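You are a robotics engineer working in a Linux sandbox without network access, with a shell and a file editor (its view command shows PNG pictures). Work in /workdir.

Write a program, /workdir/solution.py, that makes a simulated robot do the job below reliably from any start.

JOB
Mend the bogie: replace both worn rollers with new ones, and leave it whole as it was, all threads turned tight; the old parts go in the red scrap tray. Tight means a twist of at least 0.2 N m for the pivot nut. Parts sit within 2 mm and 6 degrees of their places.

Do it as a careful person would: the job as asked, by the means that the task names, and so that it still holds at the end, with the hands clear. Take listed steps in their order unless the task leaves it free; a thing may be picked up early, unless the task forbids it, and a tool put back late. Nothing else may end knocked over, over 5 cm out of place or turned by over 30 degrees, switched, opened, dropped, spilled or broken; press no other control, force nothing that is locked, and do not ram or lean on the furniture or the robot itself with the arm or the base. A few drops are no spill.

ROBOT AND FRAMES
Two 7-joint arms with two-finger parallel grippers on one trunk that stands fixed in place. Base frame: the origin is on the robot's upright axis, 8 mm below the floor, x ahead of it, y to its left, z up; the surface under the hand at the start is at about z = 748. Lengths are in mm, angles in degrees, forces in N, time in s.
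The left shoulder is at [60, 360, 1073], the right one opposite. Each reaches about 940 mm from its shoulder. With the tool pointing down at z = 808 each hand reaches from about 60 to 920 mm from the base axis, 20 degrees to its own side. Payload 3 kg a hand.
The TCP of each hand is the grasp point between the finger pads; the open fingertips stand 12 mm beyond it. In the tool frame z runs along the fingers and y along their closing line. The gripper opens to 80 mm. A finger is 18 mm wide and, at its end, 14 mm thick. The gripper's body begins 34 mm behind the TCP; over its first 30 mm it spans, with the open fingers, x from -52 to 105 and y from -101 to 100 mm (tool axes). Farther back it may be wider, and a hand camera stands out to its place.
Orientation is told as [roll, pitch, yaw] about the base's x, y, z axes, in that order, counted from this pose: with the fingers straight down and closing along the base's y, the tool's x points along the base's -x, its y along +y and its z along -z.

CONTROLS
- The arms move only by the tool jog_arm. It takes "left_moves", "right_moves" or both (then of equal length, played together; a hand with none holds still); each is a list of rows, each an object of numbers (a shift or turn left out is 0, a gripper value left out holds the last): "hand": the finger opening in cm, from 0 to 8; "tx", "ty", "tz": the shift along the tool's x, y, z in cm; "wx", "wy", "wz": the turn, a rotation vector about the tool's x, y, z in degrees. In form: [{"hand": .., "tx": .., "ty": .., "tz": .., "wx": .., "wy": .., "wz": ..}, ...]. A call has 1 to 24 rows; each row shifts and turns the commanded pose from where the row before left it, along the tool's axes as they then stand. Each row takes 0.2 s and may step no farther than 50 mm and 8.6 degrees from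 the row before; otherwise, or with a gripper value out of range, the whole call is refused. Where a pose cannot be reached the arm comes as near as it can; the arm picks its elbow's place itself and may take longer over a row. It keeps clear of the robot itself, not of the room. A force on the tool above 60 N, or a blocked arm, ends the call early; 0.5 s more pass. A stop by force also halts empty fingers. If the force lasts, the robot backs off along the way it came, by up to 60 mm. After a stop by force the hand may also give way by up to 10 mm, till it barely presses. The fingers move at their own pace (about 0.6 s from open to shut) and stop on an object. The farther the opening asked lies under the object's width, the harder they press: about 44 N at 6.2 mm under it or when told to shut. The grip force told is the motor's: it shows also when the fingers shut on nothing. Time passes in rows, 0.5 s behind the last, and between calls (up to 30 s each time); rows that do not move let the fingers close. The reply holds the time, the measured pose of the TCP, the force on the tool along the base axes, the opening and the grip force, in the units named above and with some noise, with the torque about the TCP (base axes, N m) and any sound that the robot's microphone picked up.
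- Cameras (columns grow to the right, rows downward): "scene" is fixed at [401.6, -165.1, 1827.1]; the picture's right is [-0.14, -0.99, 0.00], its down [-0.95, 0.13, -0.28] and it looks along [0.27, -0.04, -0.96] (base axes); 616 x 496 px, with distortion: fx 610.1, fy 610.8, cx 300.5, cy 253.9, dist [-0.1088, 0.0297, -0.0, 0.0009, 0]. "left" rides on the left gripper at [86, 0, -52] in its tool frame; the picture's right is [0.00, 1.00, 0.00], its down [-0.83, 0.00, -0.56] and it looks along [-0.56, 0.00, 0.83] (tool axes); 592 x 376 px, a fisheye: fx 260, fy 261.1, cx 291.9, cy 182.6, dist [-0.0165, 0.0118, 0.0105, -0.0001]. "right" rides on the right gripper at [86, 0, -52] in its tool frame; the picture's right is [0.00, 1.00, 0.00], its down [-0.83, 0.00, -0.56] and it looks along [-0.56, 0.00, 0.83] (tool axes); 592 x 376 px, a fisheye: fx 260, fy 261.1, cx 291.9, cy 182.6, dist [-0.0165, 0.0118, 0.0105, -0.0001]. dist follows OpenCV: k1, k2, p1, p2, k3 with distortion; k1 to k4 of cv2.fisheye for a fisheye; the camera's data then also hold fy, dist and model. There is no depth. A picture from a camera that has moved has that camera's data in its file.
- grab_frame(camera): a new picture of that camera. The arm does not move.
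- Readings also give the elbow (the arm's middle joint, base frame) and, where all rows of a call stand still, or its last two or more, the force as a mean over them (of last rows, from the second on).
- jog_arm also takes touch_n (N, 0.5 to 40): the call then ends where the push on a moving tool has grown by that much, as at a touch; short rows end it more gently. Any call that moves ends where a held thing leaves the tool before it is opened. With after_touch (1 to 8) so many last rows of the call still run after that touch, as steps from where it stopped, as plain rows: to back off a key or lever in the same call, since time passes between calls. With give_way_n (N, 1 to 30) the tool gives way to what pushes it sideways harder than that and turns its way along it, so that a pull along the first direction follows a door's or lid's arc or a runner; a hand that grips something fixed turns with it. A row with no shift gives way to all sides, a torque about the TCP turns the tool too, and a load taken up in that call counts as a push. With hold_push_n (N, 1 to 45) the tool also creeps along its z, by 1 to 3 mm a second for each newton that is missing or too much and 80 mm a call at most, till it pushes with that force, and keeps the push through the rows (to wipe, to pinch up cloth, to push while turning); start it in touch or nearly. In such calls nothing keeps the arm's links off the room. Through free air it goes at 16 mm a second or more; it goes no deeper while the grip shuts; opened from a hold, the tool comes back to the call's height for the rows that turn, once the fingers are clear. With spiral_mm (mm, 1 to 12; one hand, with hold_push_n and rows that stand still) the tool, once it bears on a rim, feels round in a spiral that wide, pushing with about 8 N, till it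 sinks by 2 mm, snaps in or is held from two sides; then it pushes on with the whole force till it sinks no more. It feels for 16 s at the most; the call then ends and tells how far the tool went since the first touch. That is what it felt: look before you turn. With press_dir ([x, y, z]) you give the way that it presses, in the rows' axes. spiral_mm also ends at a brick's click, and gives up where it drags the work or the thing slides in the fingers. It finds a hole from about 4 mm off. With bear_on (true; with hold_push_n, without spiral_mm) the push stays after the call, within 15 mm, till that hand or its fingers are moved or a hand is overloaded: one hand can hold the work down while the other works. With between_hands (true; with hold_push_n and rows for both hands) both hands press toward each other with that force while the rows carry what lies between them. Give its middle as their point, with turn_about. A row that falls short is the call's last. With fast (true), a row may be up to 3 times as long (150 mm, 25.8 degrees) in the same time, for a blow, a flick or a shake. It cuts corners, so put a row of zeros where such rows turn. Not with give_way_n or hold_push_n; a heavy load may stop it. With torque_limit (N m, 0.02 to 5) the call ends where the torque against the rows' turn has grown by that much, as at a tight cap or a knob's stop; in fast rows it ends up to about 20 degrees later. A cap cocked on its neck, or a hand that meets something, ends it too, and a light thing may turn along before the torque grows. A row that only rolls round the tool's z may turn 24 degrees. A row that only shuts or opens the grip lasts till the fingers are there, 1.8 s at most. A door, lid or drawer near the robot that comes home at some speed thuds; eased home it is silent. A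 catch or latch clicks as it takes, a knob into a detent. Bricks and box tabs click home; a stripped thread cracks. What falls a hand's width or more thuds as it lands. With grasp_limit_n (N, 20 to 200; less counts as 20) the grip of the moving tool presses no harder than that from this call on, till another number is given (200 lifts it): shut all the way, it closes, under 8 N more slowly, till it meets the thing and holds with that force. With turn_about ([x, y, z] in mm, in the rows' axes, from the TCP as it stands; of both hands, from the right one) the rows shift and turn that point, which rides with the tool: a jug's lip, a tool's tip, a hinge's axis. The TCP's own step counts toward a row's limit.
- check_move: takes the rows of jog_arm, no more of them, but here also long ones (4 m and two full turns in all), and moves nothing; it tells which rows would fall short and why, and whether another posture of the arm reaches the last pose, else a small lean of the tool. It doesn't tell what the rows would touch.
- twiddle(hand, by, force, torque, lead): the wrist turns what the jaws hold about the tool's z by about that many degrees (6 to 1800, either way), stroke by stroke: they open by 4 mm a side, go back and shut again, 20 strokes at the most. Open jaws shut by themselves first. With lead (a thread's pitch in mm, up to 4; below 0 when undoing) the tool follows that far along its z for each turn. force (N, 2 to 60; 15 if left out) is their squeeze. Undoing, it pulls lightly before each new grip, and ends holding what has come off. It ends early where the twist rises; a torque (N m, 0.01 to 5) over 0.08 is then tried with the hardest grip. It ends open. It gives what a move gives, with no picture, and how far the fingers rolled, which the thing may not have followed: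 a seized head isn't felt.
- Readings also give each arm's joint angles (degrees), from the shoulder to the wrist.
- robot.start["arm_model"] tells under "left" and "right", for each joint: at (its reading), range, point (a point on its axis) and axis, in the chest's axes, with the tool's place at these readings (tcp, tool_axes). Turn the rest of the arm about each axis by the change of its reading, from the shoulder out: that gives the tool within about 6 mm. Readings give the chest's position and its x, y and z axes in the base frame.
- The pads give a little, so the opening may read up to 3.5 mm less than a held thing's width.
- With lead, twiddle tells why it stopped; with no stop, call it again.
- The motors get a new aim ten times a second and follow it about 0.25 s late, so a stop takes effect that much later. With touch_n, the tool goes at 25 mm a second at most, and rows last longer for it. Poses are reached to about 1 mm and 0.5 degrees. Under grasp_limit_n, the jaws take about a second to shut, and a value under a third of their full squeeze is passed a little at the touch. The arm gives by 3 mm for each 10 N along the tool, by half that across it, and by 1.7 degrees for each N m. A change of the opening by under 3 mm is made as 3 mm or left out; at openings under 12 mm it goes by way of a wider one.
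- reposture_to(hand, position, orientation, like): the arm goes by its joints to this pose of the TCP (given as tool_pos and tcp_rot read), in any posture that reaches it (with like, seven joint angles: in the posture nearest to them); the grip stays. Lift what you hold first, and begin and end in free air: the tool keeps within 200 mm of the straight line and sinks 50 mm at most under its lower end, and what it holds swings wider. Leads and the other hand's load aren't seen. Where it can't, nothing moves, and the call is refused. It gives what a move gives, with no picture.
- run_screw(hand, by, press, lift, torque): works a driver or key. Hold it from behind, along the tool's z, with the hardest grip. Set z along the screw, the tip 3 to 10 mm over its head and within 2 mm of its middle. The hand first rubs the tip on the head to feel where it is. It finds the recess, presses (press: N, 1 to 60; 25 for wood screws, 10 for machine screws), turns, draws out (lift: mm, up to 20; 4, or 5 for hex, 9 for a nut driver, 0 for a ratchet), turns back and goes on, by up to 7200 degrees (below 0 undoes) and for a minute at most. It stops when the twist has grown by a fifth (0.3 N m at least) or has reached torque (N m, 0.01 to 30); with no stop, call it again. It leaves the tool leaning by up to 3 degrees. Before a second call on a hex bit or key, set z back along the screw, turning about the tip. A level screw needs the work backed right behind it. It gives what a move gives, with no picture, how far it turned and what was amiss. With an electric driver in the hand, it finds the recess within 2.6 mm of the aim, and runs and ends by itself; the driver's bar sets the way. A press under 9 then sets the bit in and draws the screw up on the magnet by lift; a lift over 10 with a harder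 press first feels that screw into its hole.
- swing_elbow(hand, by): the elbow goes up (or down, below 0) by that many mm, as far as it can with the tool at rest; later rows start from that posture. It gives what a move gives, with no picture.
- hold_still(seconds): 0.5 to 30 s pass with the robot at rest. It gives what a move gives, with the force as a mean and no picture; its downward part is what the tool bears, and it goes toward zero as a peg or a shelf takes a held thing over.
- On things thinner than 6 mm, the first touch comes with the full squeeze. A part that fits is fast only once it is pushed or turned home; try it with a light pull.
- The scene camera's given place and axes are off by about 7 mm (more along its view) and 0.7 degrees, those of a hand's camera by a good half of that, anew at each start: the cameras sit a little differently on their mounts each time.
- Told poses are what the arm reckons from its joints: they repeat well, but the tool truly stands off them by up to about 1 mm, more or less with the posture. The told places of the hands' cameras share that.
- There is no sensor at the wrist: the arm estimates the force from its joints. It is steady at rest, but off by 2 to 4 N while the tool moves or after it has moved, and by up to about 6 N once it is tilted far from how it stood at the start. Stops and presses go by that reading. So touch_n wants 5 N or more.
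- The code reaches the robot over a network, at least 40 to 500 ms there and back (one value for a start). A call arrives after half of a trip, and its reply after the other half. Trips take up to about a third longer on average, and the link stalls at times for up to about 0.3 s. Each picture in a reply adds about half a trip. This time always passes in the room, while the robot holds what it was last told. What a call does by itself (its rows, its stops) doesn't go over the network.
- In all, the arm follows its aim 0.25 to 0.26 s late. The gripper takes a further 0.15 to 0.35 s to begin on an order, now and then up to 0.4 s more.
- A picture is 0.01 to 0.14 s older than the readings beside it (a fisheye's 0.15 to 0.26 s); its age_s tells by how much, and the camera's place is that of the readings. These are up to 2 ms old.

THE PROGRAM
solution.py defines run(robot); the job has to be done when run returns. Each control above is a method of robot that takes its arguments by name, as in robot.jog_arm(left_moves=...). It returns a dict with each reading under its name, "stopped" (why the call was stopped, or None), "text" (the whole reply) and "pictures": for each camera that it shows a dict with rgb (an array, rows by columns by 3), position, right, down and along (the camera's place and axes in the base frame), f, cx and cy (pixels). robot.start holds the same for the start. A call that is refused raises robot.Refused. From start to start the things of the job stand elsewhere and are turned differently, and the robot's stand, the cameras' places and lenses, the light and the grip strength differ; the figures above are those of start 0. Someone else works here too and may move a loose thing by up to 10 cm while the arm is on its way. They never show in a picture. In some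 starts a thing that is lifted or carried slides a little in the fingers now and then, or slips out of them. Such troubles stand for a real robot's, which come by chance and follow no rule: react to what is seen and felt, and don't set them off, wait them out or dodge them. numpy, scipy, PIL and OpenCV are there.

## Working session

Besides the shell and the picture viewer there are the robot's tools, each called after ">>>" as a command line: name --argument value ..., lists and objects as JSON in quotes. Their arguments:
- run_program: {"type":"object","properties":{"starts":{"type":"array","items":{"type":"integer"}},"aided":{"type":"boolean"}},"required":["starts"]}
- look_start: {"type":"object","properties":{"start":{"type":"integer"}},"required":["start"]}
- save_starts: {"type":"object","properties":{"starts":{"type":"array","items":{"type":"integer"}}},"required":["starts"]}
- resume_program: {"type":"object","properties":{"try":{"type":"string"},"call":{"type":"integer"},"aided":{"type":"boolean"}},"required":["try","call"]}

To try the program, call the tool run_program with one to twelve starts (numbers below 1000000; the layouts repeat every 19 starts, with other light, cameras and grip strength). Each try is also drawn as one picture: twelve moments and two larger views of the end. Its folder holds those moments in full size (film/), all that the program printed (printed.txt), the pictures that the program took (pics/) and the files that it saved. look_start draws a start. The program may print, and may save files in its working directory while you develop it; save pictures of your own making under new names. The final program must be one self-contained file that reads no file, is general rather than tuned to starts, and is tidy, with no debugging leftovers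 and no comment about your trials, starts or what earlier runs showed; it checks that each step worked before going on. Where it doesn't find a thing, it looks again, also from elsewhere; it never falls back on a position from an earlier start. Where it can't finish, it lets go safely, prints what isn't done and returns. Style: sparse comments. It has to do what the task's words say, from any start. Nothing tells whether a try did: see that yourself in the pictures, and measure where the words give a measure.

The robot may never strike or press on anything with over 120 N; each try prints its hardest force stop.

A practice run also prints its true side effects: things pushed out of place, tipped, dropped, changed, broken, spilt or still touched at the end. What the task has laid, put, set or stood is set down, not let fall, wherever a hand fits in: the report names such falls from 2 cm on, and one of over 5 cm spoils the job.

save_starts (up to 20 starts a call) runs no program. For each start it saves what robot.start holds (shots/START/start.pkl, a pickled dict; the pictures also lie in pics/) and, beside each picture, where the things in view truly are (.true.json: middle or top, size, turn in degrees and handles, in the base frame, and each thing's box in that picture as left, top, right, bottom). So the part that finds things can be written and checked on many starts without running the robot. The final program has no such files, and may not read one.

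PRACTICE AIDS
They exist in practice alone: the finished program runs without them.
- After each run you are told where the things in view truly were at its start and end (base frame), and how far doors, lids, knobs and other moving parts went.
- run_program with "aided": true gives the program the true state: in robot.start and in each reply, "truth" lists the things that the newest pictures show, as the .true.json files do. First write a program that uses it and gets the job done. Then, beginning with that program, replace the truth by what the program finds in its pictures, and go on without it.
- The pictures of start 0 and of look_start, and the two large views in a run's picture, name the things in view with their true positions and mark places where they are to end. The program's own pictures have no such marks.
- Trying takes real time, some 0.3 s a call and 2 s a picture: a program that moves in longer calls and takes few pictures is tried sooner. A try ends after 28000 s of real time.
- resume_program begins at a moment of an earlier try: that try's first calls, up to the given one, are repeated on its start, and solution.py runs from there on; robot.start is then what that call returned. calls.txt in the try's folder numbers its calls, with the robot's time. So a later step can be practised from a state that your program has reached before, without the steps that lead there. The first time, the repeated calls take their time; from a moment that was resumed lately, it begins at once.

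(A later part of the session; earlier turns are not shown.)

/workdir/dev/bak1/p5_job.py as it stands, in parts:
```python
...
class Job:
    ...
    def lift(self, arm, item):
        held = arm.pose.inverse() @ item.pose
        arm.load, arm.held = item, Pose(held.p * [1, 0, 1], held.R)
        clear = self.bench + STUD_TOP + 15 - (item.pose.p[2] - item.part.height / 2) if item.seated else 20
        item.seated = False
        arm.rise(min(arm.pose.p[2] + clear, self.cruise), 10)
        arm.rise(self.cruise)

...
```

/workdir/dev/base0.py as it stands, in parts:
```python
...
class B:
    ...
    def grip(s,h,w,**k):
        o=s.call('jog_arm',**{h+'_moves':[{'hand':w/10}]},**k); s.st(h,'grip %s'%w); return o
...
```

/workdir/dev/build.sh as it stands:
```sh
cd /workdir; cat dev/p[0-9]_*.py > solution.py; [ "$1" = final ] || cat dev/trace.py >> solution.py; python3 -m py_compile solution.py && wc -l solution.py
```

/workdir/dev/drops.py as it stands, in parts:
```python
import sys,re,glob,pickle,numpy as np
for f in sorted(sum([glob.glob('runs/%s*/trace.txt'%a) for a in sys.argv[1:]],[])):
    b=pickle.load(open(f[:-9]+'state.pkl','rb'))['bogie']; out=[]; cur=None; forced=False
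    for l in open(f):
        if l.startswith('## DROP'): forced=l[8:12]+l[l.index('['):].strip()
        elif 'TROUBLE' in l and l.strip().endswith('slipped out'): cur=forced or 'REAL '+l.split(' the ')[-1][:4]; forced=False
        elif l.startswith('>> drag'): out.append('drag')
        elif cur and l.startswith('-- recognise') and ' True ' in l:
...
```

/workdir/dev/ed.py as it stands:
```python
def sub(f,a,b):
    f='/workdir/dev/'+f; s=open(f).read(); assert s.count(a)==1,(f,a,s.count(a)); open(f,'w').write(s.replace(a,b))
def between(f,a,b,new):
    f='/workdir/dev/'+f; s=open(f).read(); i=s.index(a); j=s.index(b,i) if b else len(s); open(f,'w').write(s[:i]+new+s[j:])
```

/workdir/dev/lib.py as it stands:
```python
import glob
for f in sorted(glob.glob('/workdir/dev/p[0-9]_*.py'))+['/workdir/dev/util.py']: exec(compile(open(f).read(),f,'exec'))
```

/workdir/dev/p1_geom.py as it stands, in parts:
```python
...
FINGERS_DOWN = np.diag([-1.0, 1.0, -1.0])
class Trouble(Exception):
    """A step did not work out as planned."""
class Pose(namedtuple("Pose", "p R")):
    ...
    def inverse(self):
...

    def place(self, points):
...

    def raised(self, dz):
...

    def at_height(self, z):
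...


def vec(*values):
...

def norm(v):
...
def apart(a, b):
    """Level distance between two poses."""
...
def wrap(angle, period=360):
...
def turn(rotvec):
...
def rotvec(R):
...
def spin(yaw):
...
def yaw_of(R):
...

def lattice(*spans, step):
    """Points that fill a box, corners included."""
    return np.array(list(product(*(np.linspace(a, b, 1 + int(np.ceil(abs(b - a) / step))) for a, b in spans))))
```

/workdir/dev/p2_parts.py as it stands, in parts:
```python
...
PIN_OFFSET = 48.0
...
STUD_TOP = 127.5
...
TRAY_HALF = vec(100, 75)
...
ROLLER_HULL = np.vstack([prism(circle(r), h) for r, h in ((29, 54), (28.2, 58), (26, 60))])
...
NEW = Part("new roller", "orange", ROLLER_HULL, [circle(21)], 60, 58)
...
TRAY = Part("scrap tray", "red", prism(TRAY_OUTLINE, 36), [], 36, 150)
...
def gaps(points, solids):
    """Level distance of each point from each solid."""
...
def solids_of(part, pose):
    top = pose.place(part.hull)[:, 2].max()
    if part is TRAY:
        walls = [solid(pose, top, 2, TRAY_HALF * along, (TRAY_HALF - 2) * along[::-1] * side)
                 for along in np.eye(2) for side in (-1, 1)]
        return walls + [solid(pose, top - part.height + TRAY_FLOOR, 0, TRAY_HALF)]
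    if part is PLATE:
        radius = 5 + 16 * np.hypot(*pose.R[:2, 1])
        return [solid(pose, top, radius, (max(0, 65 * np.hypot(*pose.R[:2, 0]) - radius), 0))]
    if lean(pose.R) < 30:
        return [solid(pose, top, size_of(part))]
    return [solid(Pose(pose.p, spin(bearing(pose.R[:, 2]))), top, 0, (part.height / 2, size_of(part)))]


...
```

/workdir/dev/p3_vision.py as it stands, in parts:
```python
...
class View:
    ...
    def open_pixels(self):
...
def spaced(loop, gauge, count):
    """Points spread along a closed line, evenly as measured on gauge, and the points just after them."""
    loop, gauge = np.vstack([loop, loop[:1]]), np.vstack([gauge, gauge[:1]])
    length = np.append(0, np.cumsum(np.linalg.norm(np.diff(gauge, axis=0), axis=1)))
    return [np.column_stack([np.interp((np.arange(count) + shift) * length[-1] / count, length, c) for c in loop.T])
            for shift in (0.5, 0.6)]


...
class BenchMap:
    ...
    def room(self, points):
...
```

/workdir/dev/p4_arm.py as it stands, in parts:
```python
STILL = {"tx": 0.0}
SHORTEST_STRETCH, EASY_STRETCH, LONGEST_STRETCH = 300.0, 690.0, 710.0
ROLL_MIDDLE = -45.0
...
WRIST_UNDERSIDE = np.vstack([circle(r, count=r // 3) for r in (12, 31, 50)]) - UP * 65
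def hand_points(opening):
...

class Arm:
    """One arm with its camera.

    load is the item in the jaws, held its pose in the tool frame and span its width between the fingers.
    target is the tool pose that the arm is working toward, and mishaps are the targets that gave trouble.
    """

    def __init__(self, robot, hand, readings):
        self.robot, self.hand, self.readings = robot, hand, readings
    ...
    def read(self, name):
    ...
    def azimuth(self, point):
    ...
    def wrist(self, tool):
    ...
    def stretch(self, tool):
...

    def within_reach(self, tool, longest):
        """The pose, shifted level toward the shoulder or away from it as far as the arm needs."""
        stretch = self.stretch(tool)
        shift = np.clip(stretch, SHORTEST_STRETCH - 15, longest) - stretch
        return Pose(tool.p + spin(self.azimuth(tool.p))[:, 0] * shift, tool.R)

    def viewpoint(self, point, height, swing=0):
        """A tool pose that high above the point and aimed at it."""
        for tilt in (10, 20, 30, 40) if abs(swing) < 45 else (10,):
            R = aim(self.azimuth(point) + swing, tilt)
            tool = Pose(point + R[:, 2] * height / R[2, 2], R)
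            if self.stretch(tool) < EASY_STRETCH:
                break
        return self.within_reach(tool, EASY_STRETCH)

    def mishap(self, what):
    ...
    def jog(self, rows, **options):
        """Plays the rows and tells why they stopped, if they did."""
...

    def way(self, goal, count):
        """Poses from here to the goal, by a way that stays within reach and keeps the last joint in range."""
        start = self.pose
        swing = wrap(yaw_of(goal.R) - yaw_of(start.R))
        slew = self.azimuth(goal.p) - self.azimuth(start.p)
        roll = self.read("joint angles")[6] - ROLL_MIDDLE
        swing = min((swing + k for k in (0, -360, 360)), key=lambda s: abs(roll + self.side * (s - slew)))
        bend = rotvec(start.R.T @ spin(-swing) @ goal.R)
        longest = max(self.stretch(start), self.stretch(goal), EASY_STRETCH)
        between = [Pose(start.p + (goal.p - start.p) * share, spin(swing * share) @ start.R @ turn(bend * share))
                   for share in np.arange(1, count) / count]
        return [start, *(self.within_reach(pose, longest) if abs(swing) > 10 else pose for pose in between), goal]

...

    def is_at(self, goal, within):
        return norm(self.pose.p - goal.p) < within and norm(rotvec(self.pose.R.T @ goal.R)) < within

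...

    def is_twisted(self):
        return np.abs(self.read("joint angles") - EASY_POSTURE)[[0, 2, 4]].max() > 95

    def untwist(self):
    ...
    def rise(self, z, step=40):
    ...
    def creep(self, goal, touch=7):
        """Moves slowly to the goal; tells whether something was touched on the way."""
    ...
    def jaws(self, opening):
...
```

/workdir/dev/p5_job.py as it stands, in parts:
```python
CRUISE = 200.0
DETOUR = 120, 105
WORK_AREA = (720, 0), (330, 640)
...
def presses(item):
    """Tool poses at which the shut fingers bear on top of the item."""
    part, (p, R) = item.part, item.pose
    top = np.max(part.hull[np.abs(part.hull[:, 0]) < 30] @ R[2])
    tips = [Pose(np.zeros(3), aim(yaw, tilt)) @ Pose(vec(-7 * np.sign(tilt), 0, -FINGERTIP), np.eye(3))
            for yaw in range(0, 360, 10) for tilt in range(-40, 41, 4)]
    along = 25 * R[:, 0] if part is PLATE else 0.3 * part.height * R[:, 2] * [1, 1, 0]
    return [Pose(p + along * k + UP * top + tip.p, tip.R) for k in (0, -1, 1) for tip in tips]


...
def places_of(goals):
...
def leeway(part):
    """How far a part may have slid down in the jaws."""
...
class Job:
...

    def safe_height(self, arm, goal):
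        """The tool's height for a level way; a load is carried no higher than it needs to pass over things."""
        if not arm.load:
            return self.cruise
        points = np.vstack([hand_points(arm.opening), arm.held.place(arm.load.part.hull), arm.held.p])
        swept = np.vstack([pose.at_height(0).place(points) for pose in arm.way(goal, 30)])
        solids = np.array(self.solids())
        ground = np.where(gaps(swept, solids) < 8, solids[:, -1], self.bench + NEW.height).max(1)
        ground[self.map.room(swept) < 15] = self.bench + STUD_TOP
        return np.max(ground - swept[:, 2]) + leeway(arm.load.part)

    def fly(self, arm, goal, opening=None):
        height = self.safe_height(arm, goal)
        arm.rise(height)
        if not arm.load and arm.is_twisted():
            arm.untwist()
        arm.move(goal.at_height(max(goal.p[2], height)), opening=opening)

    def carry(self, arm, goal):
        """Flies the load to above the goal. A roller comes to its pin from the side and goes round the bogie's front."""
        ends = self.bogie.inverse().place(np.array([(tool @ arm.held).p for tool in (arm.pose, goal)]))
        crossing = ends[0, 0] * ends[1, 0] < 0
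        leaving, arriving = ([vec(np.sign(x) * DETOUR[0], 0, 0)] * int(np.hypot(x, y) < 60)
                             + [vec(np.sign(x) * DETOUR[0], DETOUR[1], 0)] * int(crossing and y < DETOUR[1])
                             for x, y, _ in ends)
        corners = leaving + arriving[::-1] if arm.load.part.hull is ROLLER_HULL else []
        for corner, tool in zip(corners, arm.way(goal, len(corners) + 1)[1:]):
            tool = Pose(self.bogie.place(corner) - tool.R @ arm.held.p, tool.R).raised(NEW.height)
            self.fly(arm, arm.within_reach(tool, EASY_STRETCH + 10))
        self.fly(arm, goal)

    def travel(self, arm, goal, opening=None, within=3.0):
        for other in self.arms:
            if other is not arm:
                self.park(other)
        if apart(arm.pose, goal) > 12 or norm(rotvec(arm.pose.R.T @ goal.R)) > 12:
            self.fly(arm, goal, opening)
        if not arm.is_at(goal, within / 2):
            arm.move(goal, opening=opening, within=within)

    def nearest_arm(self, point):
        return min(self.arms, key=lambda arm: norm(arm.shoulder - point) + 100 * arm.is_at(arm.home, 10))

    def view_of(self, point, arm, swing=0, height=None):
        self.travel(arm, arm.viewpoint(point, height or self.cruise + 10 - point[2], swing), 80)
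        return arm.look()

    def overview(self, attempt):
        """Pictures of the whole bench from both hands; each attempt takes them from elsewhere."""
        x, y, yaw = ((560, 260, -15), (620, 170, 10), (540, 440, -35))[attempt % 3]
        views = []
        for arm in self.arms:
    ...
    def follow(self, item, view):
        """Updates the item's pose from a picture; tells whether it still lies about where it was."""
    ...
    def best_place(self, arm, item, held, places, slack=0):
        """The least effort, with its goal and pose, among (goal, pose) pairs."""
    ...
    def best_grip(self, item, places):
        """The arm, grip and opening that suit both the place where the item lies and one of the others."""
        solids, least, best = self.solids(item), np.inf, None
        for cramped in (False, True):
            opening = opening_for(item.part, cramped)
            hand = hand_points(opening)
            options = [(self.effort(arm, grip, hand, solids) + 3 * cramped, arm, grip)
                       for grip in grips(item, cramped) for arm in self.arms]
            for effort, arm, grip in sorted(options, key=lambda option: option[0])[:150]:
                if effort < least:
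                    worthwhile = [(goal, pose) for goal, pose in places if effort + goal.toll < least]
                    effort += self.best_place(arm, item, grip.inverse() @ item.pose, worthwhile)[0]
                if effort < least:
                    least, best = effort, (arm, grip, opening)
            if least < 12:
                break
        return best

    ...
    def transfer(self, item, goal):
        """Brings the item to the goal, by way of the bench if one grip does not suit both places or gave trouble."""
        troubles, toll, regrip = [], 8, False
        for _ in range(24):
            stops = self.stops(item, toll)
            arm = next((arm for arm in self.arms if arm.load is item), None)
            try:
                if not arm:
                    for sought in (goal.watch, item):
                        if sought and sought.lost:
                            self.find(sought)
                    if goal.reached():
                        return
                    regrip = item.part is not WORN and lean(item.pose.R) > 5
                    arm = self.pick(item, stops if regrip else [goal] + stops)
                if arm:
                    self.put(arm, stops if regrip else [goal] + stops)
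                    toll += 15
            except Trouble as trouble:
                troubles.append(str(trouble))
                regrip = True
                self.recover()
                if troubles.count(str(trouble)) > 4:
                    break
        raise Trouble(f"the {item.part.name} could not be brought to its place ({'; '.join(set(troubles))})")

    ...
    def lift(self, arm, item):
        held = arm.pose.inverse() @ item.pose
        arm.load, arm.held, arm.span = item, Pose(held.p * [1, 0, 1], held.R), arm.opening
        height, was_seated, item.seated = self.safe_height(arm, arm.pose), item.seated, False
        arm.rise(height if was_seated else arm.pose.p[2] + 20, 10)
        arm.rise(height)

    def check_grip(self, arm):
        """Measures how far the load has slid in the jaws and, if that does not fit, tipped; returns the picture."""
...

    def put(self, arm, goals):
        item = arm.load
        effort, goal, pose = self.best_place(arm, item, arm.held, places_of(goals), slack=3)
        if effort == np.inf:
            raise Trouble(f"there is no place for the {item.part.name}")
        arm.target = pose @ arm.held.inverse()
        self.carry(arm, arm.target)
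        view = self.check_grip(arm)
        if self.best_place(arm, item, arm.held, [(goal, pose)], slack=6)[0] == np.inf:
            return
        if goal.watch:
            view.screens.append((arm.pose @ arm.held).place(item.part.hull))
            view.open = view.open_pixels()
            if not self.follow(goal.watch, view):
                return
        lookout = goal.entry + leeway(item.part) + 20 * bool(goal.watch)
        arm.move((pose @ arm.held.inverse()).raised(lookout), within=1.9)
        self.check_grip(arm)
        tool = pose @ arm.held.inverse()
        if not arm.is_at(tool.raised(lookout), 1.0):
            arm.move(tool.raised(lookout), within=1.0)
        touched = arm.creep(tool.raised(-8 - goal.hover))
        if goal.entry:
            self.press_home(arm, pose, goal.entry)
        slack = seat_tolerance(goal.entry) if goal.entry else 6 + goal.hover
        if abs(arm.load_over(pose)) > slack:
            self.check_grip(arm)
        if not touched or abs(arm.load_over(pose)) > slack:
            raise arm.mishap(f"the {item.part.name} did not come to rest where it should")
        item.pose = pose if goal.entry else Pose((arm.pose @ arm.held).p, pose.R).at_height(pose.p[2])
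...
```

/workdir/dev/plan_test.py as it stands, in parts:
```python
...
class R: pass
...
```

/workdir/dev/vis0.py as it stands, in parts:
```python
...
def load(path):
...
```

```bash
cd /workdir; python3 dev/drops.py 028; cat > dev/sh.sh <<'E'
grep -v "pic#[0-9]* [a-z]* $" | sed -E 's/ q\[[^]]*\]//; s/ +jog_arm//; s/ dy0.0//; s/seated=False //' | cut -c1-${1:-170}
E
grep -B14 -A16 "new roller slipped" runs/028_start41/trace.txt | head -32 | sh dev/sh.sh; echo; grep -B22 -A50 "did not come to rest" runs/028_start37/trace.txt | sh dev/sh.sh
```

```text
start31  
start32  
start33  
start34  
start35  
start36 REAL side>[56 174 5]l0; REAL pivo>[-41 139 7]l0 
start37 REAL side>[51 288 5]l0 
start38 REAL side>[122 74 5]l0 
start39  
start40  
start41 REAL new >[-69 -126 29]l90; drag; drag; drag; drag; drag 
start42 REAL pivo>[-58 156 7]l0 
194 t515 l [671.6 336.7 784.6] [-0.4 -9.8 -15.0] w80.0 F[0 -0 -1] {'touch_n': 7} 
-- follow new roller True [671.6 337.3 767.2] y0.0 l0.0 ag0.95 co0.72 
196 t518 l [671.5 337.2 784.9] [-0.4 -9.9 -14.8] w57.6 F[2 2 -1]  
197 t520 l [671.8 337.0 806.7] [-0.3 -10.0 -14.9] w56.4 F[0 0 -3]  
198 t521 l [671.3 336.6 866.9] [-0.4 -9.9 -14.9] w56.4 F[-0 -1 -6]  
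>> put 
199 t524 l [661.6 179.6 868.5] [-0.3 -9.7 -28.3] w56.4 F[-0 -1 -7]  
200 t526 l [682.7 -59.3 868.5] [-0.3 -9.8 -42.5] w56.4 F[-1 -1 -6]  
201 t527 l [683.3 -58.8 872.9] [-0.3 -9.8 -42.5] w56.4 F[-0 -2 -6]  
202 t529 l [770.9 -38.4 874.0] [-0.3 -10.0 -55.8] w56.4 F[-1 -0 -7]  
203 t530 l [770.5 -38.9 916.9] [-0.3 -10.0 -55.8] w56.4 F[0 -1 -6]  
204 t532 l [782.1 22.4 918.0] [-0.4 -10.0 -69.4] w0.0 F[0 0 -2]  STOP r 4: the held thing left the tool
205   hold_still t534 r [481.1 -400.2 1080.9] [0.2 0.0 0.2] w80.0 F[-2 -2 -0] {'seconds': 1} 
!! TROUBLE in put : the new roller slipped out
>> recover 
206 t535 l [782.0 22.2 917.9] [-0.4 -10.0 -69.5] w50.0 F[-0 -0 -2]  
207 t537 l [781.8 22.2 937.6] [-0.4 -10.0 -69.5] w50.0 F[1 -0 -3]  
208 t538 r [481.1 -400.1 1080.9] [0.2 0.0 0.2] w80.0 F[-2 -2 -0]  
>> find new roller
209 t540 l [778.6 63.1 947.1] [0.1 -10.0 -105.1] w80.0 F[0 -2 -2]  
211 t544 l [748.5 37.7 947.0] [-0.1 -10.0 -25.2] w80.0 F[0 -0 -2]  
213 t548 l [748.7 -1.7 947.4] [0.2 -10.1 55.1] w80.0 F[0 0 -1]  
-- sits_at new roller False [782.0 22.4 804.4] y95.4 l0.0 ag0.01 co-0.06 
-- recognise new roller True [909.3 13.8 766.2] y7.2 l90.0 ag0.73 co0.85 
215 t556 l [790.3 91.7 947.4] [0.1 -10.0 -96.0] w80.0 F[-1 -1 -2]  
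216 t557 l [791.8 95.2 947.3] [0.1 -10.0 -102.0] w80.0 F[0 -1 -2]  
--

195 t524 r [509.5 -159.7 756.6] [-0.1 -14.9 137.1] w58.0 F[2 0 2] {'touch_n': 7} 
-- follow side plate True [491.0 -143.5 745.6] y137.3 l0.0 ag0.80 co0.81 
197 t527 r [509.4 -160.0 755.8] [-0.1 -14.8 137.1] w42.1 F[2 1 2]  
198 t529 r [509.9 -160.7 775.6] [-0.2 -15.0 137.1] w42.1 F[1 0 -4]  
199 t531 r [509.6 -160.6 895.0] [-0.2 -15.1 137.1] w42.1 F[2 0 -4]  
>> put 
200 t534 r [769.1 -244.6 894.7] [-0.2 -14.7 84.5] w42.1 F[2 0 -3]  
-- check_grip held [-29.1 0.0 15.9] [-0.2 -160.6 0.2] | [772.2 -212.6 886.7] y84.6 l4.7 ag0.72 co0.28 
202 t536 r [769.2 -253.5 890.8] [-0.1 -19.5 84.1] w42.1 F[0 0 -3]  
-- check_grip held [-21.5 0.0 31.4] [0.3 -143.9 0.3] | [772.4 -222.9 868.3] y83.9 l16.6 ag0.85 co0.46 
204 t539 r [768.2 -256.2 897.1] [-0.1 -35.8 84.2] w42.1 F[2 1 -4]  
205 t542 r [768.1 -256.2 874.4] [-0.6 -36.0 85.0] w41.8 F[1 0 -3] {'touch_n': 7} STOP r 8: touch
206 t544 r [768.1 -255.3 870.1] [-0.8 -36.6 84.9] w41.8 F[0 2 10] {'hold_push_n': 14} 
207 t546 r [768.1 -255.3 870.0] [-0.8 -36.6 84.9] w41.8 F[1 2 10] {'hold_push_n': 14} 
-- check_grip held [-21.5 0.0 31.4] [0.3 -143.9 0.3] | [771.7 -219.5 857.6] y84.3 l0.6 ag0.00 co-0.11 
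209 t564 r [768.3 -254.0 869.1] [-1.3 -36.0 87.0] w41.8 F[5 1 7] {'hold_push_n': 12, 'spiral_mm': 2} 
-- check_grip held [-21.5 0.0 31.4] [0.3 -143.9 0.3] | [770.9 -218.2 856.3] y86.1 l0.8 ag0.03 co-0.13 
!! TROUBLE in put : the side plate did not come to rest where it should
>> recover 
211 t566 l [479.7 399.8 1079.8] [0.1 0.1 -0.2] w79.9 F[-1 -0 -1]  
212 t568 r [766.2 -253.8 888.3] [-1.3 -35.9 88.0] w41.8 F[1 1 -2]  
>> put 
213 t569 r [766.2 -253.4 896.8] [-1.2 -35.7 88.4] w41.4 F[2 2 -4]  
214 t572 r [652.5 4.0 898.5] [-0.3 -36.3 90.5] w41.4 F[2 -0 -3]  
-- check_grip held [-21.5 0.0 31.4] [0.3 -143.9 0.3] | [652.3 39.9 885.9] y90.2 l0.2 ag0.04 co0.13 
216 t575 r [651.3 3.6 770.1] [-0.3 -36.1 90.0] w41.4 F[2 -0 -1]  
-- check_grip held [-21.5 0.0 31.4] [0.3 -143.9 0.3] | [651.4 39.5 757.4] y89.7 l0.1 ag0.00 co0.10 
218 t578 r [652.3 2.9 756.4] [-0.3 -36.1 90.0] w41.4 F[1 0 -1] {'touch_n': 7} STOP r 5: touch
219 t580 r [652.5 2.9 756.5] [-0.3 -36.1 90.0] w70.6 F[1 1 2]  
220 t582 r [652.0 2.9 781.6] [-0.3 -36.1 89.9] w70.6 F[1 1 -0]  
221 t583 r [651.9 4.2 821.2] [-0.4 -35.7 90.5] w70.6 F[1 0 1]  
-- follow side plate True [652.6 31.5 745.6] y88.7 l0.0 ag0.82 co0.52 
>> pick side plate
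-- best_grip right [652.6 31.5 754.1] yaw 89 tilt 0
223 t585 r [652.1 3.4 941.0] [-0.4 -35.7 90.5] w70.6 F[1 1 1]  
224 t588 r [652.7 32.1 940.1] [0.1 -0.2 88.6] w79.9 F[2 -2 1]  
-- follow side plate True [652.8 32.3 745.6] y89.0 l0.0 ag1.00 co0.70 
226 t590 r [652.8 31.7 809.0] [0.2 -0.2 89.1] w70.9 F[1 1 0]  
-- follow side plate True [652.6 32.6 745.6] y89.0 l0.0 ag0.97 co0.64 
228 t593 r [653.1 32.6 796.1] [0.0 0.3 89.1] w70.9 F[1 1 1]  
229 t596 r [652.8 33.0 762.0] [0.2 0.1 89.2] w70.9 F[2 -0 1] {'touch_n': 7} STOP r 11: touch
!! TROUBLE in pick : the fingers touched something on the way to the side plate
>> recover 
230 t597 l [479.6 399.9 1079.8] [0.1 0.1 -0.2] w79.9 F[-2 -1 -0]  
231 t598 r [653.1 32.3 762.3] [-0.2 -0.1 88.8] w70.9 F[1 1 0]  
232 t601 r [653.3 32.9 940.2] [-0.2 -0.1 88.8] w70.9 F[1 -0 0]  
>> find side plate
233 t603 r [666.8 -1.9 951.2] [0.0 -9.9 113.5] w79.9 F[2 0 0]  
235 t608 r [622.4 12.3 950.3] [0.3 -9.9 33.5] w79.9 F[1 -0 0]  
237 t612 r [626.7 59.1 950.6] [0.0 -10.1 -46.4] w79.9 F[1 -2 1]  
-- sits_at side plate False [771.8 -220.4 844.6] y84.3 l0.0 ag0.00 co0.00 
-- recognise side plate True [609.7 -18.8 745.6] y88.8 l0.0 ag1.00 co0.68 
>> pick side plate
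-- best_grip right [609.7 -18.8 754.1] yaw 89 tilt 0
239 t620 r [610.1 -18.8 940.5] [-0.3 0.0 88.6] w79.9 F[1 2 1]  
-- follow side plate True [610.2 -18.5 745.6] y88.9 l0.0 ag1.00 co0.71 
241 t623 r [609.9 -18.7 809.1] [-0.1 0.1 89.1] w70.9 F[2 -1 1]  
-- follow side plate True [610.3 -18.4 745.6] y88.9 l0.0 ag0.97 co0.66 
```

View /workdir/runs/028_start41/film.png

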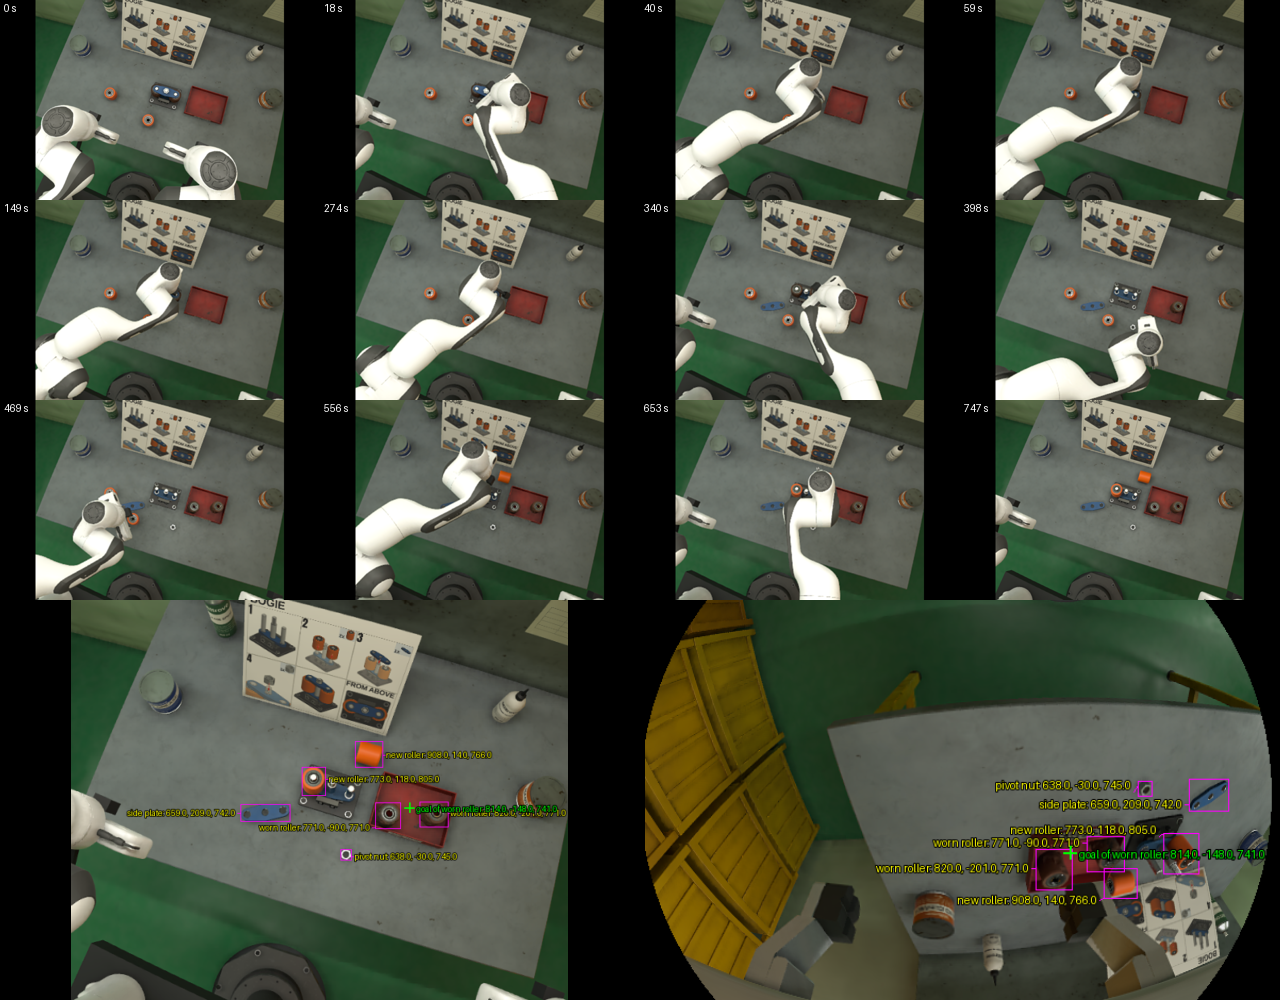

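```bash
cd /workdir; mkdir -p dev/bak4; cp dev/p[1-5]_*.py dev/bak4/; python3 - <<'E'
import sys; sys.path.insert(0,'dev')
from ed import *
f='p4_arm.py'
between(f,'    def way(self, goal, count):','    def is_at(','''    def way(self, goal, count, via):
        """Poses from here to the goal, by a way that stays within reach and keeps the last joint in range."""
        start = self.pose
        swing = wrap(yaw_of(goal.R) - yaw_of(start.R))
        slew = self.azimuth(goal.p) - self.azimuth(start.p)
        roll = self.read("joint angles")[6] - ROLL_MIDDLE
        swing = min((swing + k for k in (0, -360, 360)), key=lambda s: abs(roll + self.side * (s - slew)))
        bend = rotvec(start.R.T @ spin(-swing) @ goal.R)
        longest = max(self.stretch(start), self.stretch(goal), EASY_STRETCH)
        corners, shares = np.array([start.p, *via, goal.p]), np.arange(1, count) / count
        between = [Pose(point, spin(swing * share) @ start.R @ turn(bend * share))
                   for point, share in zip(along(corners, corners, shares), shares)]
        if via or abs(swing) > 10:
            between = [self.within_reach(pose, longest) for pose in between]
        return [start, *between, goal]

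    def path(self, goal, step, via=()):
        count = 1
        while count < 1000:
            poses = self.way(goal, count, via)
            excess = max(max(norm(move.p) / step, norm(rotvec(move.R)) / 6.5) for move in moves_through(poses))
            if excess <= 1:
                return poses
            count = int(np.ceil(count * excess))
        raise self.mishap(f"the {self.hand} arm has no way there")

    def rows(self, goal, step):
        return rows_through(self.path(goal, step))

''')
sub(f,'''    def is_twisted(self):''','''    def pass_through(self, poses):
        for leg in np.array_split(np.arange(len(poses)), 1 + len(poses) // 23):
            stopped = self.jog(rows_through([self.pose, *(poses[k] for k in leg)]) + [STILL])
            if stopped or not self.is_at(poses[leg[-1]], 4):
                raise self.mishap(f"the {self.hand} arm did not get through: {stopped or 'it falls short'}")

    def is_twisted(self):''')
sub(f,'''class Arm:''','''def moves_through(poses):
    return [a.inverse() @ b for a, b in zip(poses, poses[1:])]


def rows_through(poses):
    return [dict(zip(("tx", "ty", "tz", "wx", "wy", "wz"), [*(move.p / 10).tolist(), *rotvec(move.R).tolist()]))
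            for move in moves_through(poses)]


class Arm:''')
sub('p1_geom.py','def lattice(','''def along(line, gauge, shares):
    """Points of a line at these shares of its length, as measured on the line gauge."""
    length = np.append(0, np.cumsum(np.linalg.norm(np.diff(gauge, axis=0), axis=1)))
    return np.column_stack([np.interp(shares * length[-1], length, column) for column in line.T])


def lattice(''')
sub('p3_vision.py','''    length = np.append(0, np.cumsum(np.linalg.norm(np.diff(gauge, axis=0), axis=1)))
    return [np.column_stack([np.interp((np.arange(count) + shift) * length[-1] / count, length, c) for c in loop.T])
            for shift in (0.5, 0.6)]
''','''    return [along(loop, gauge, (np.arange(count) + shift) / count) for shift in (0.5, 0.6)]
''')
sub('p2_parts.py','''TRAY_HALF * along, (TRAY_HALF - 2) * along[::-1] * side)
                 for along in''','''TRAY_HALF * axis, (TRAY_HALF - 2) * axis[::-1] * side)
                 for axis in''')
f='p5_job.py'
sub(f,'''    along = 25 *''','''    aside = 25 *''')
sub(f,'p + along * k','p + aside * k')
sub(f,'DETOUR = 120, 105','CLIMB = 40.0\nDETOURS = (150, 100), (170, 60), (115, 130), (190, 170)')
between(f,'    def safe_height(','    def travel(','''    def fly(self, arm, goal, opening=None):
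        arm.rise(self.cruise)
        if arm.is_twisted():
            arm.untwist()
        arm.move(goal.at_height(max(goal.p[2], self.cruise)), opening=opening)

    def safe_heights(self, arm, tools):
        """For each tool pose, the height at which the hand and its load clear what stands under them."""
        body = np.vstack([hand_points(arm.opening), *(arm.held.place(arm.load.part.hull * [k, k, 1]) for k in (1, 0.5))])
        solids, heights = np.array(self.solids()), []
        for tool in tools:
            points = np.vstack([tool.place(body), arm.wrist(tool) + WRIST_UNDERSIDE])
            ground = np.where(gaps(points, solids) < 8, solids[:, -1], self.bench).max(1)
            ground[self.map.room(points) < 15] = self.bench + STUD_TOP
            heights.append(tool.p[2] + np.max(ground - points[:, 2]) + leeway(arm.load.part))
        return np.array(heights)

    def low_way(self, arm, goal, via):
        level = arm.pose.p[2]
        poses = arm.path(goal.at_height(level), 20, [self.bogie.at_height(level).place(point) for point in via])
        floor = self.safe_heights(arm, poses)
        floor[[0, -1]] = np.maximum(floor[[0, -1]], [level, goal.p[2]])
        floor, steps = ndimage.maximum_filter1d(floor, 3), np.arange(len(poses))
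        return [pose.at_height(np.max(floor - CLIMB * np.abs(steps - k))) for k, pose in enumerate(poses)]

    def carry(self, arm, goal):
        """Takes the load to the goal with little height to fall; a roller goes round the front of the bogie."""
        part = arm.load.part
        ends = self.bogie.inverse().place(np.array([(tool @ arm.held).p for tool in (arm.pose, goal)]))
        sides = list(np.sign(ends[:, 0]))
        if sides[0] == sides[1]:
            sides = sides[:part is NEW]
        if part.hull is not ROLLER_HULL or np.hypot(*ends[:, :2].T).min() > PIN_OFFSET + 12:
            sides = []
        choices = [[vec(side * x, y, 0) for x, y in DETOURS] for side in sides]
        way = min((self.low_way(arm, goal, via) for via in product(*choices)),
                  key=lambda poses: sum(((pose @ arm.held).p[2] - self.bench - part.height / 2) ** 2 for pose in poses))
        arm.rise(way[0].p[2])
        arm.pass_through(way[1:])

''')
sub(f,'''                    if not arm.load:
                        arm.jaws(max(arm.opening, 50))
                    arm.rise(self.safe_height(arm, arm.pose), 20)
''','''                    if not arm.load:
                        arm.jaws(max(arm.opening, 50))
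                    arm.rise(self.safe_heights(arm, [arm.pose])[0] if arm.load else self.cruise, 20)
''')
sub(f,'''        height, was_seated, item.seated = self.safe_height(arm, arm.pose), item.seated, False
        arm.rise(height if was_seated else arm.pose.p[2] + 20, 10)
        arm.rise(height)
''','''        item.seated = False
        arm.rise(self.safe_heights(arm, [arm.pose])[0], 10)
''')
between(f,'    def put(self, arm, goals):','        touched = arm.creep(','''    def put(self, arm, goals):
        item = arm.load
        self.check_grip(arm)
        effort, goal, pose = self.best_place(arm, item, arm.held, places_of(goals), slack=3)
        if effort == np.inf:
            raise Trouble(f"there is no place for the {item.part.name}")
        arm.target = pose @ arm.held.inverse()
        lookout = goal.entry + leeway(item.part) + TRAY.height * bool(goal.watch)
        self.carry(arm, arm.target.raised(lookout))
        view = self.check_grip(arm)
        if self.best_place(arm, item, arm.held, [(goal, pose)], slack=6)[0] == np.inf:
            return
        if goal.watch:
            view.screens.append((arm.pose @ arm.held).place(item.part.hull))
            view.open = view.open_pixels()
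            if not self.follow(goal.watch, view):
                return
        tool = pose @ arm.held.inverse()
        if not arm.is_at(tool.raised(lookout), 1.0):
            arm.move(tool.raised(lookout), within=1.0)
''')
sub(f,"options = [(self.effort(arm, grip, hand, solids) + 3 * cramped, arm, grip)","options = [(self.effort(arm, grip, hand, solids) + 3 * cramped + apart(grip, item.pose) ** 2 / 50, arm, grip)")
sub(f,'''                if arm:
                    self.put(''','''                if arm:
                    regrip |= apart(arm.pose, arm.pose @ arm.held) > 18
                    self.put(''')
E
cat dev/plan_test.py; grep -n "safe_height\b\|\.way(" dev/p*.py
```

```text
from lib import *
class R: pass
class Wall:
    def __init__(s,b,x): s.b=b; s.x=x
    def holds(s,p): return True
    def room(s,p): return np.minimum(s.x-p[...,0],p[...,0]-(s.b[0]-290))
for k in range(19):
    st=pickle.load(open(f'shots/{k}/start.pkl','rb')); al={}
    for f in glob.glob(f'shots/{k}/pics/*.true.json'):
        for t in json.load(open(f))['things']:
            if 'centre' in t: al[(t['name'],tuple(t['centre']))]=t
    g=lambda n:[Pose(np.array(t['centre']),spin(t['yaw'])) for t in al.values() if t['name']==n]
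    r=R(); r.start=st; j=Job(r); pl=g('side plate')[0]; pl=Pose(pl.p,spin(wrap(bearing(pl.R[:,0])-90,180)+90)); j.bench=pl.p[2]-104; j.bogie=pl.at_height(j.bench); j.main=min(j.arms,key=lambda a:norm(a.shoulder-pl.p))
    q=(g('red steel tray') or [j.bogie@Pose(vec(-220,0,18),np.eye(3))])+(g('new roller')+[j.bogie@Pose(vec(300,30,30),np.eye(3))])[:2]
    def rec(item,*a): item.pose=q.pop(0); return True
    j.recognise=rec; BenchMap=lambda *a:Wall(pl.p,max(pl.p[0]+130,max(p.p[0] for p in g('new roller'))+50))
    import lib; lib.BenchMap=BenchMap
    j.take_stock([]); out=[]; t0=time.time()
    j.nut.seated=False; j.nut.pose=Pose(j.free_spots(j.nut)[0]+UP*7.5,np.eye(3)); out.append('nut@%s'%(j.nut.pose.p-pl.p)[:2].round())
    for item,mk in [(j.plate,j.on_bench)]+[(w,j.into_tray) for w in j.worn]+[(w,j.onto_bogie) for w in j.new+[j.plate,j.nut]]:
        goal=mk(item)
        for n in range(3):
            pl_=places_of([goal]+j.stops(item,8+15*n)); b=j.best_grip(item,pl_)
            if not b: out.append('FAIL '+item.part.name); break
            arm,grip,op=b; held=grip.inverse()@item.pose; e0=j.effort(arm,grip,hand_points(op),j.solids(item)); e,gl,p=j.best_place(arm,item,held,pl_); gi=gl is not goal
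            out.append('%s:%s%s t%.0f y%.0f>%.0f (%.0f,%.0f)'%(item.part.name[:4],arm.hand[0],'*' if gi else '',lean(grip.R),wrap(yaw_of(grip.R)),wrap(yaw_of((p@held.inverse()).R)),e0,e))
            item.pose=p; item.seated=bool(gl.entry)
            if gi==0: break
    print(k,' | '.join(out),'%.1fs'%(time.time()-t0))
dev/p4_arm.py:138:            poses = self.way(goal, count, via)
```

```bash
cd /workdir; python3 - <<'E'
import sys; sys.path.insert(0,'dev')
from ed import *
f='p4_arm.py'
sub(f,'def within_reach(self, tool, longest):','def within_reach(self, tool, *allowed):')
sub(f,'''"""The pose, shifted level toward the shoulder or away from it as far as the arm needs."""''','''"""The pose, shifted level toward the shoulder or away from it till the arm's stretch is an allowed one."""''')
sub(f,'np.clip(stretch, SHORTEST_STRETCH - 15, longest)','np.clip(stretch, min([SHORTEST_STRETCH - 15, *allowed]), max([EASY_STRETCH, *allowed]))')
sub(f,'return self.within_reach(tool, EASY_STRETCH)','return self.within_reach(tool)')
sub(f,'''        longest = max(self.stretch(start), self.stretch(goal), EASY_STRETCH)
''','')
sub(f,'self.within_reach(pose, longest) for','self.within_reach(pose, self.stretch(start), self.stretch(goal)) for')
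f='p5_job.py'
between(f,'''        sides = list(np.sign(ends[:, 0]))''','''        way = min(''','''        sides = np.sign(ends[:, 0])
        at_pin = part.hull is ROLLER_HULL and np.hypot(*ends[:, :2].T).min() < PIN_OFFSET + 12
        turns = 0 if not at_pin else 2 if sides[0] != sides[1] else 1 if part is NEW else 0
        choices = [[vec(side * x, y, 0) for x, y in DETOURS] for side in sides[:turns]]
''')
s=open('dev/plan_test.py').read()
s=s.replace("            item.pose=p; item.seated","""            def setp(q): arm.readings[arm.hand+'_tool_pos']=q.p; arm.readings[arm.hand+'_tcp_rot']=Rotation.from_matrix(q.R@FINGERS_DOWN).as_euler('xyz',degrees=True); arm.readings[arm.hand+'_joint angles']=[0]*6+[arm.roll(q)+ROLL_MIDDLE]
            arm.load,arm.held=item,held; arm.readings[arm.hand+'_gripper_width']=item.part.width; setp(grip); setp(grip.at_height(j.safe_heights(arm,[grip])[0])); W=[]
            arm.rise=lambda z,*a:W.append(arm.pose.at_height(z)); arm.pass_through=W.extend; t1=time.time()
            j.carry(arm,(p@held.inverse()).raised(gl.entry+leeway(item.part)+36*bool(gl.watch))); arm.load=None
            out[-1]+=' %.1fs step%.0f str%.0f h '%(time.time()-t1,max(norm(m.p) for m in moves_through(W)),max(arm.stretch(w) for w in W))+' '.join('%.0f'%((w@held).p[2]-j.bench-item.part.height/2) for w in W)+'\\n'
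            item.pose=p; item.seated""").replace("for k in range(19):","for k in (0,3,13,17):")
open('dev/carry_test.py','w').write(s)
E
python3 dev/carry_test.py
```

```text
0 nut@[-140.    0.] | side:r t0 y83>60 (0,0) 0.0s step44 str614 h 139 139 139 139 139 119 108 76 72 72 72 72 72 32 12 12 12
 | worn:r t0 y-82>8 (1,1) 0.0s step43 str595 h 133 133 133 133 93 60 60 60 59 28 28 28 28 64 64
 | worn:r t0 y68>38 (0,1) 0.7s step45 str624 h 133 133 133 133 97 84 84 84 84 84 84 84 84 44 39 39 39 39 24 24 24 60 60 60 60 60 64 64
 | new :r t10 y24>53 (4,1) 0.5s step44 str695 h 70 70 50 24 40 40 40 24 24 24 34 34 34 34 34 46 46 83 83 83 43 39 39 39 39 39 39 38 24 24 30 57 93 133 133 133 133
 | new :r t0 y16>68 (0,0) 0.1s step45 str624 h 24 35 35 35 24 24 53 93 133 133 133 133
 | side:r t0 y60>83 (0,0) 0.0s step39 str614 h 12 12 12 12 12 12 12 12 46 76 108 119 139 139 139 139 139
 | pivo:r t0 y0>23 (0,1) 0.0s step44 str606 h 13 23 63 82 89 122 140 140 140
 2.6s
3 nut@[-40. 160.] | side:l t0 y-84>-60 (2,0) 0.0s step44 str687 h 139 139 139 138 119 110 108 74 74 63 23 12 12
 | worn:r t25 y66>66 (3,2) 0.0s step44 str667 h 133 133 133 133 93 60 67 67
 | worn:l* t10 y-54>-30 (1,9) 0.4s step45 str638 h 133 133 133 133 93 53 39 39 39 39 34 50 83 84 84 84 83 43 24 24 24 33 33 33 24 24
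 | worn:r t0 y60>36 (0,3) 0.0s step40 str688 h 24 24 24 60 60 60 60 88 88 88 88 88 87 64 64
 | new :l t10 y-60>-54 (1,1) 0.1s step45 str638 h 24 24 24 24 24 28 53 93 133 133 133 133
 | new :l t10 y-29>-69 (1,4) 0.4s step44 str686 h 24 24 24 24 24 24 24 24 24 24 24 24 24 24 24 24 24 24 24 33 33 37 59 59 99 133 133 133 133
 | side:l t0 y-60>-84 (0,2) 0.0s step44 str687 h 12 12 23 63 74 74 108 110 119 138 139 139 139
 | pivo:l t0 y-60>-24 (0,3) 0.0s step44 str687 h 23 63 71 111 122 122 138 140 140 140
 3.5s
13 nut@[-140.   20.] | side:r t0 y83>30 (0,0) 0.0s step44 str660 h 139 139 139 139 139 110 110 70 46 27 12 12
 | worn:r t0 y-82>8 (2,1) 0.0s step43 str642 h 133 133 133 133 93 60 60 60 59 28 28 28 28 64 64
 | worn:r t0 y68>38 (2,1) 0.4s step45 str684 h 133 133 133 133 97 57 52 35 24 24 39 39 39 39 39 39 39 34 34 34 34 60 60 60 60 60 64 64
 | new :r t33 y3>58 (11,3) 0.5s step44 str700 h 30 43 56 61 61 61 61 61 34 24 24 37 38 38 38 38 39 39 39 39 39 34 34 34 34 34 59 93 133 133 133 133
 | new :l t25 y-38>-67 (2,4) 0.1s step44 str682 h 24 24 24 24 24 24 24 24 24 53 93 133 133 133 133
 | side:r t0 y30>83 (0,0) 0.0s step44 str660 h 12 12 29 46 70 110 110 139 139 139 139 139
 | pivo:r t0 y0>23 (0,1) 0.0s step44 str660 h 13 23 63 82 87 122 140 140 140
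 2.9s
17 nut@[-140.   20.] | side:r t0 y89>60 (2,0) 0.0s step39 str678 h 139 139 139 138 119 108 108 76 74 63 46 12
 | worn:r t10 y59>59 (1,2) 0.0s step44 str630 h 133 133 133 133 93 60 64 64
 | worn:r t0 y74>29 (3,1) 0.4s step45 str703 h 133 133 133 133 93 53 35 34 34 35 35 39 39 39 39 39 39 39 24 24 24 24 24 24 24 24 24 24 60 60 60 60 60 60 64 64
 | new :l t25 y-5>-61 (5,2) 0.1s step45 str691 h 24 24 24 24 24 44 84 84 84 84 84 84 84 84 53 93 133 133 133 133
 | new :l t10 y-31>-76 (1,4) 0.4s step44 str693 h 24 24 24 24 24 24 31 37 37 37 39 41 42 42 42 26 24 24 24 34 55 59 99 133 133 133 133
 | side:r t0 y60>89 (0,2) 0.0s step39 str678 h 12 46 63 74 76 108 108 119 138 139 139 139
 | pivo:r t0 y0>29 (0,2) 0.0s step44 str678 h 13 23 63 82 87 122 140 140 140
 2.7s
```

```bash
cd /workdir; sh dev/build.sh; timeout 550 python3 dev/plan_test.py 2>&1 | grep -c "FAIL\|Error"
```

```text
1566 solution.py
0
```

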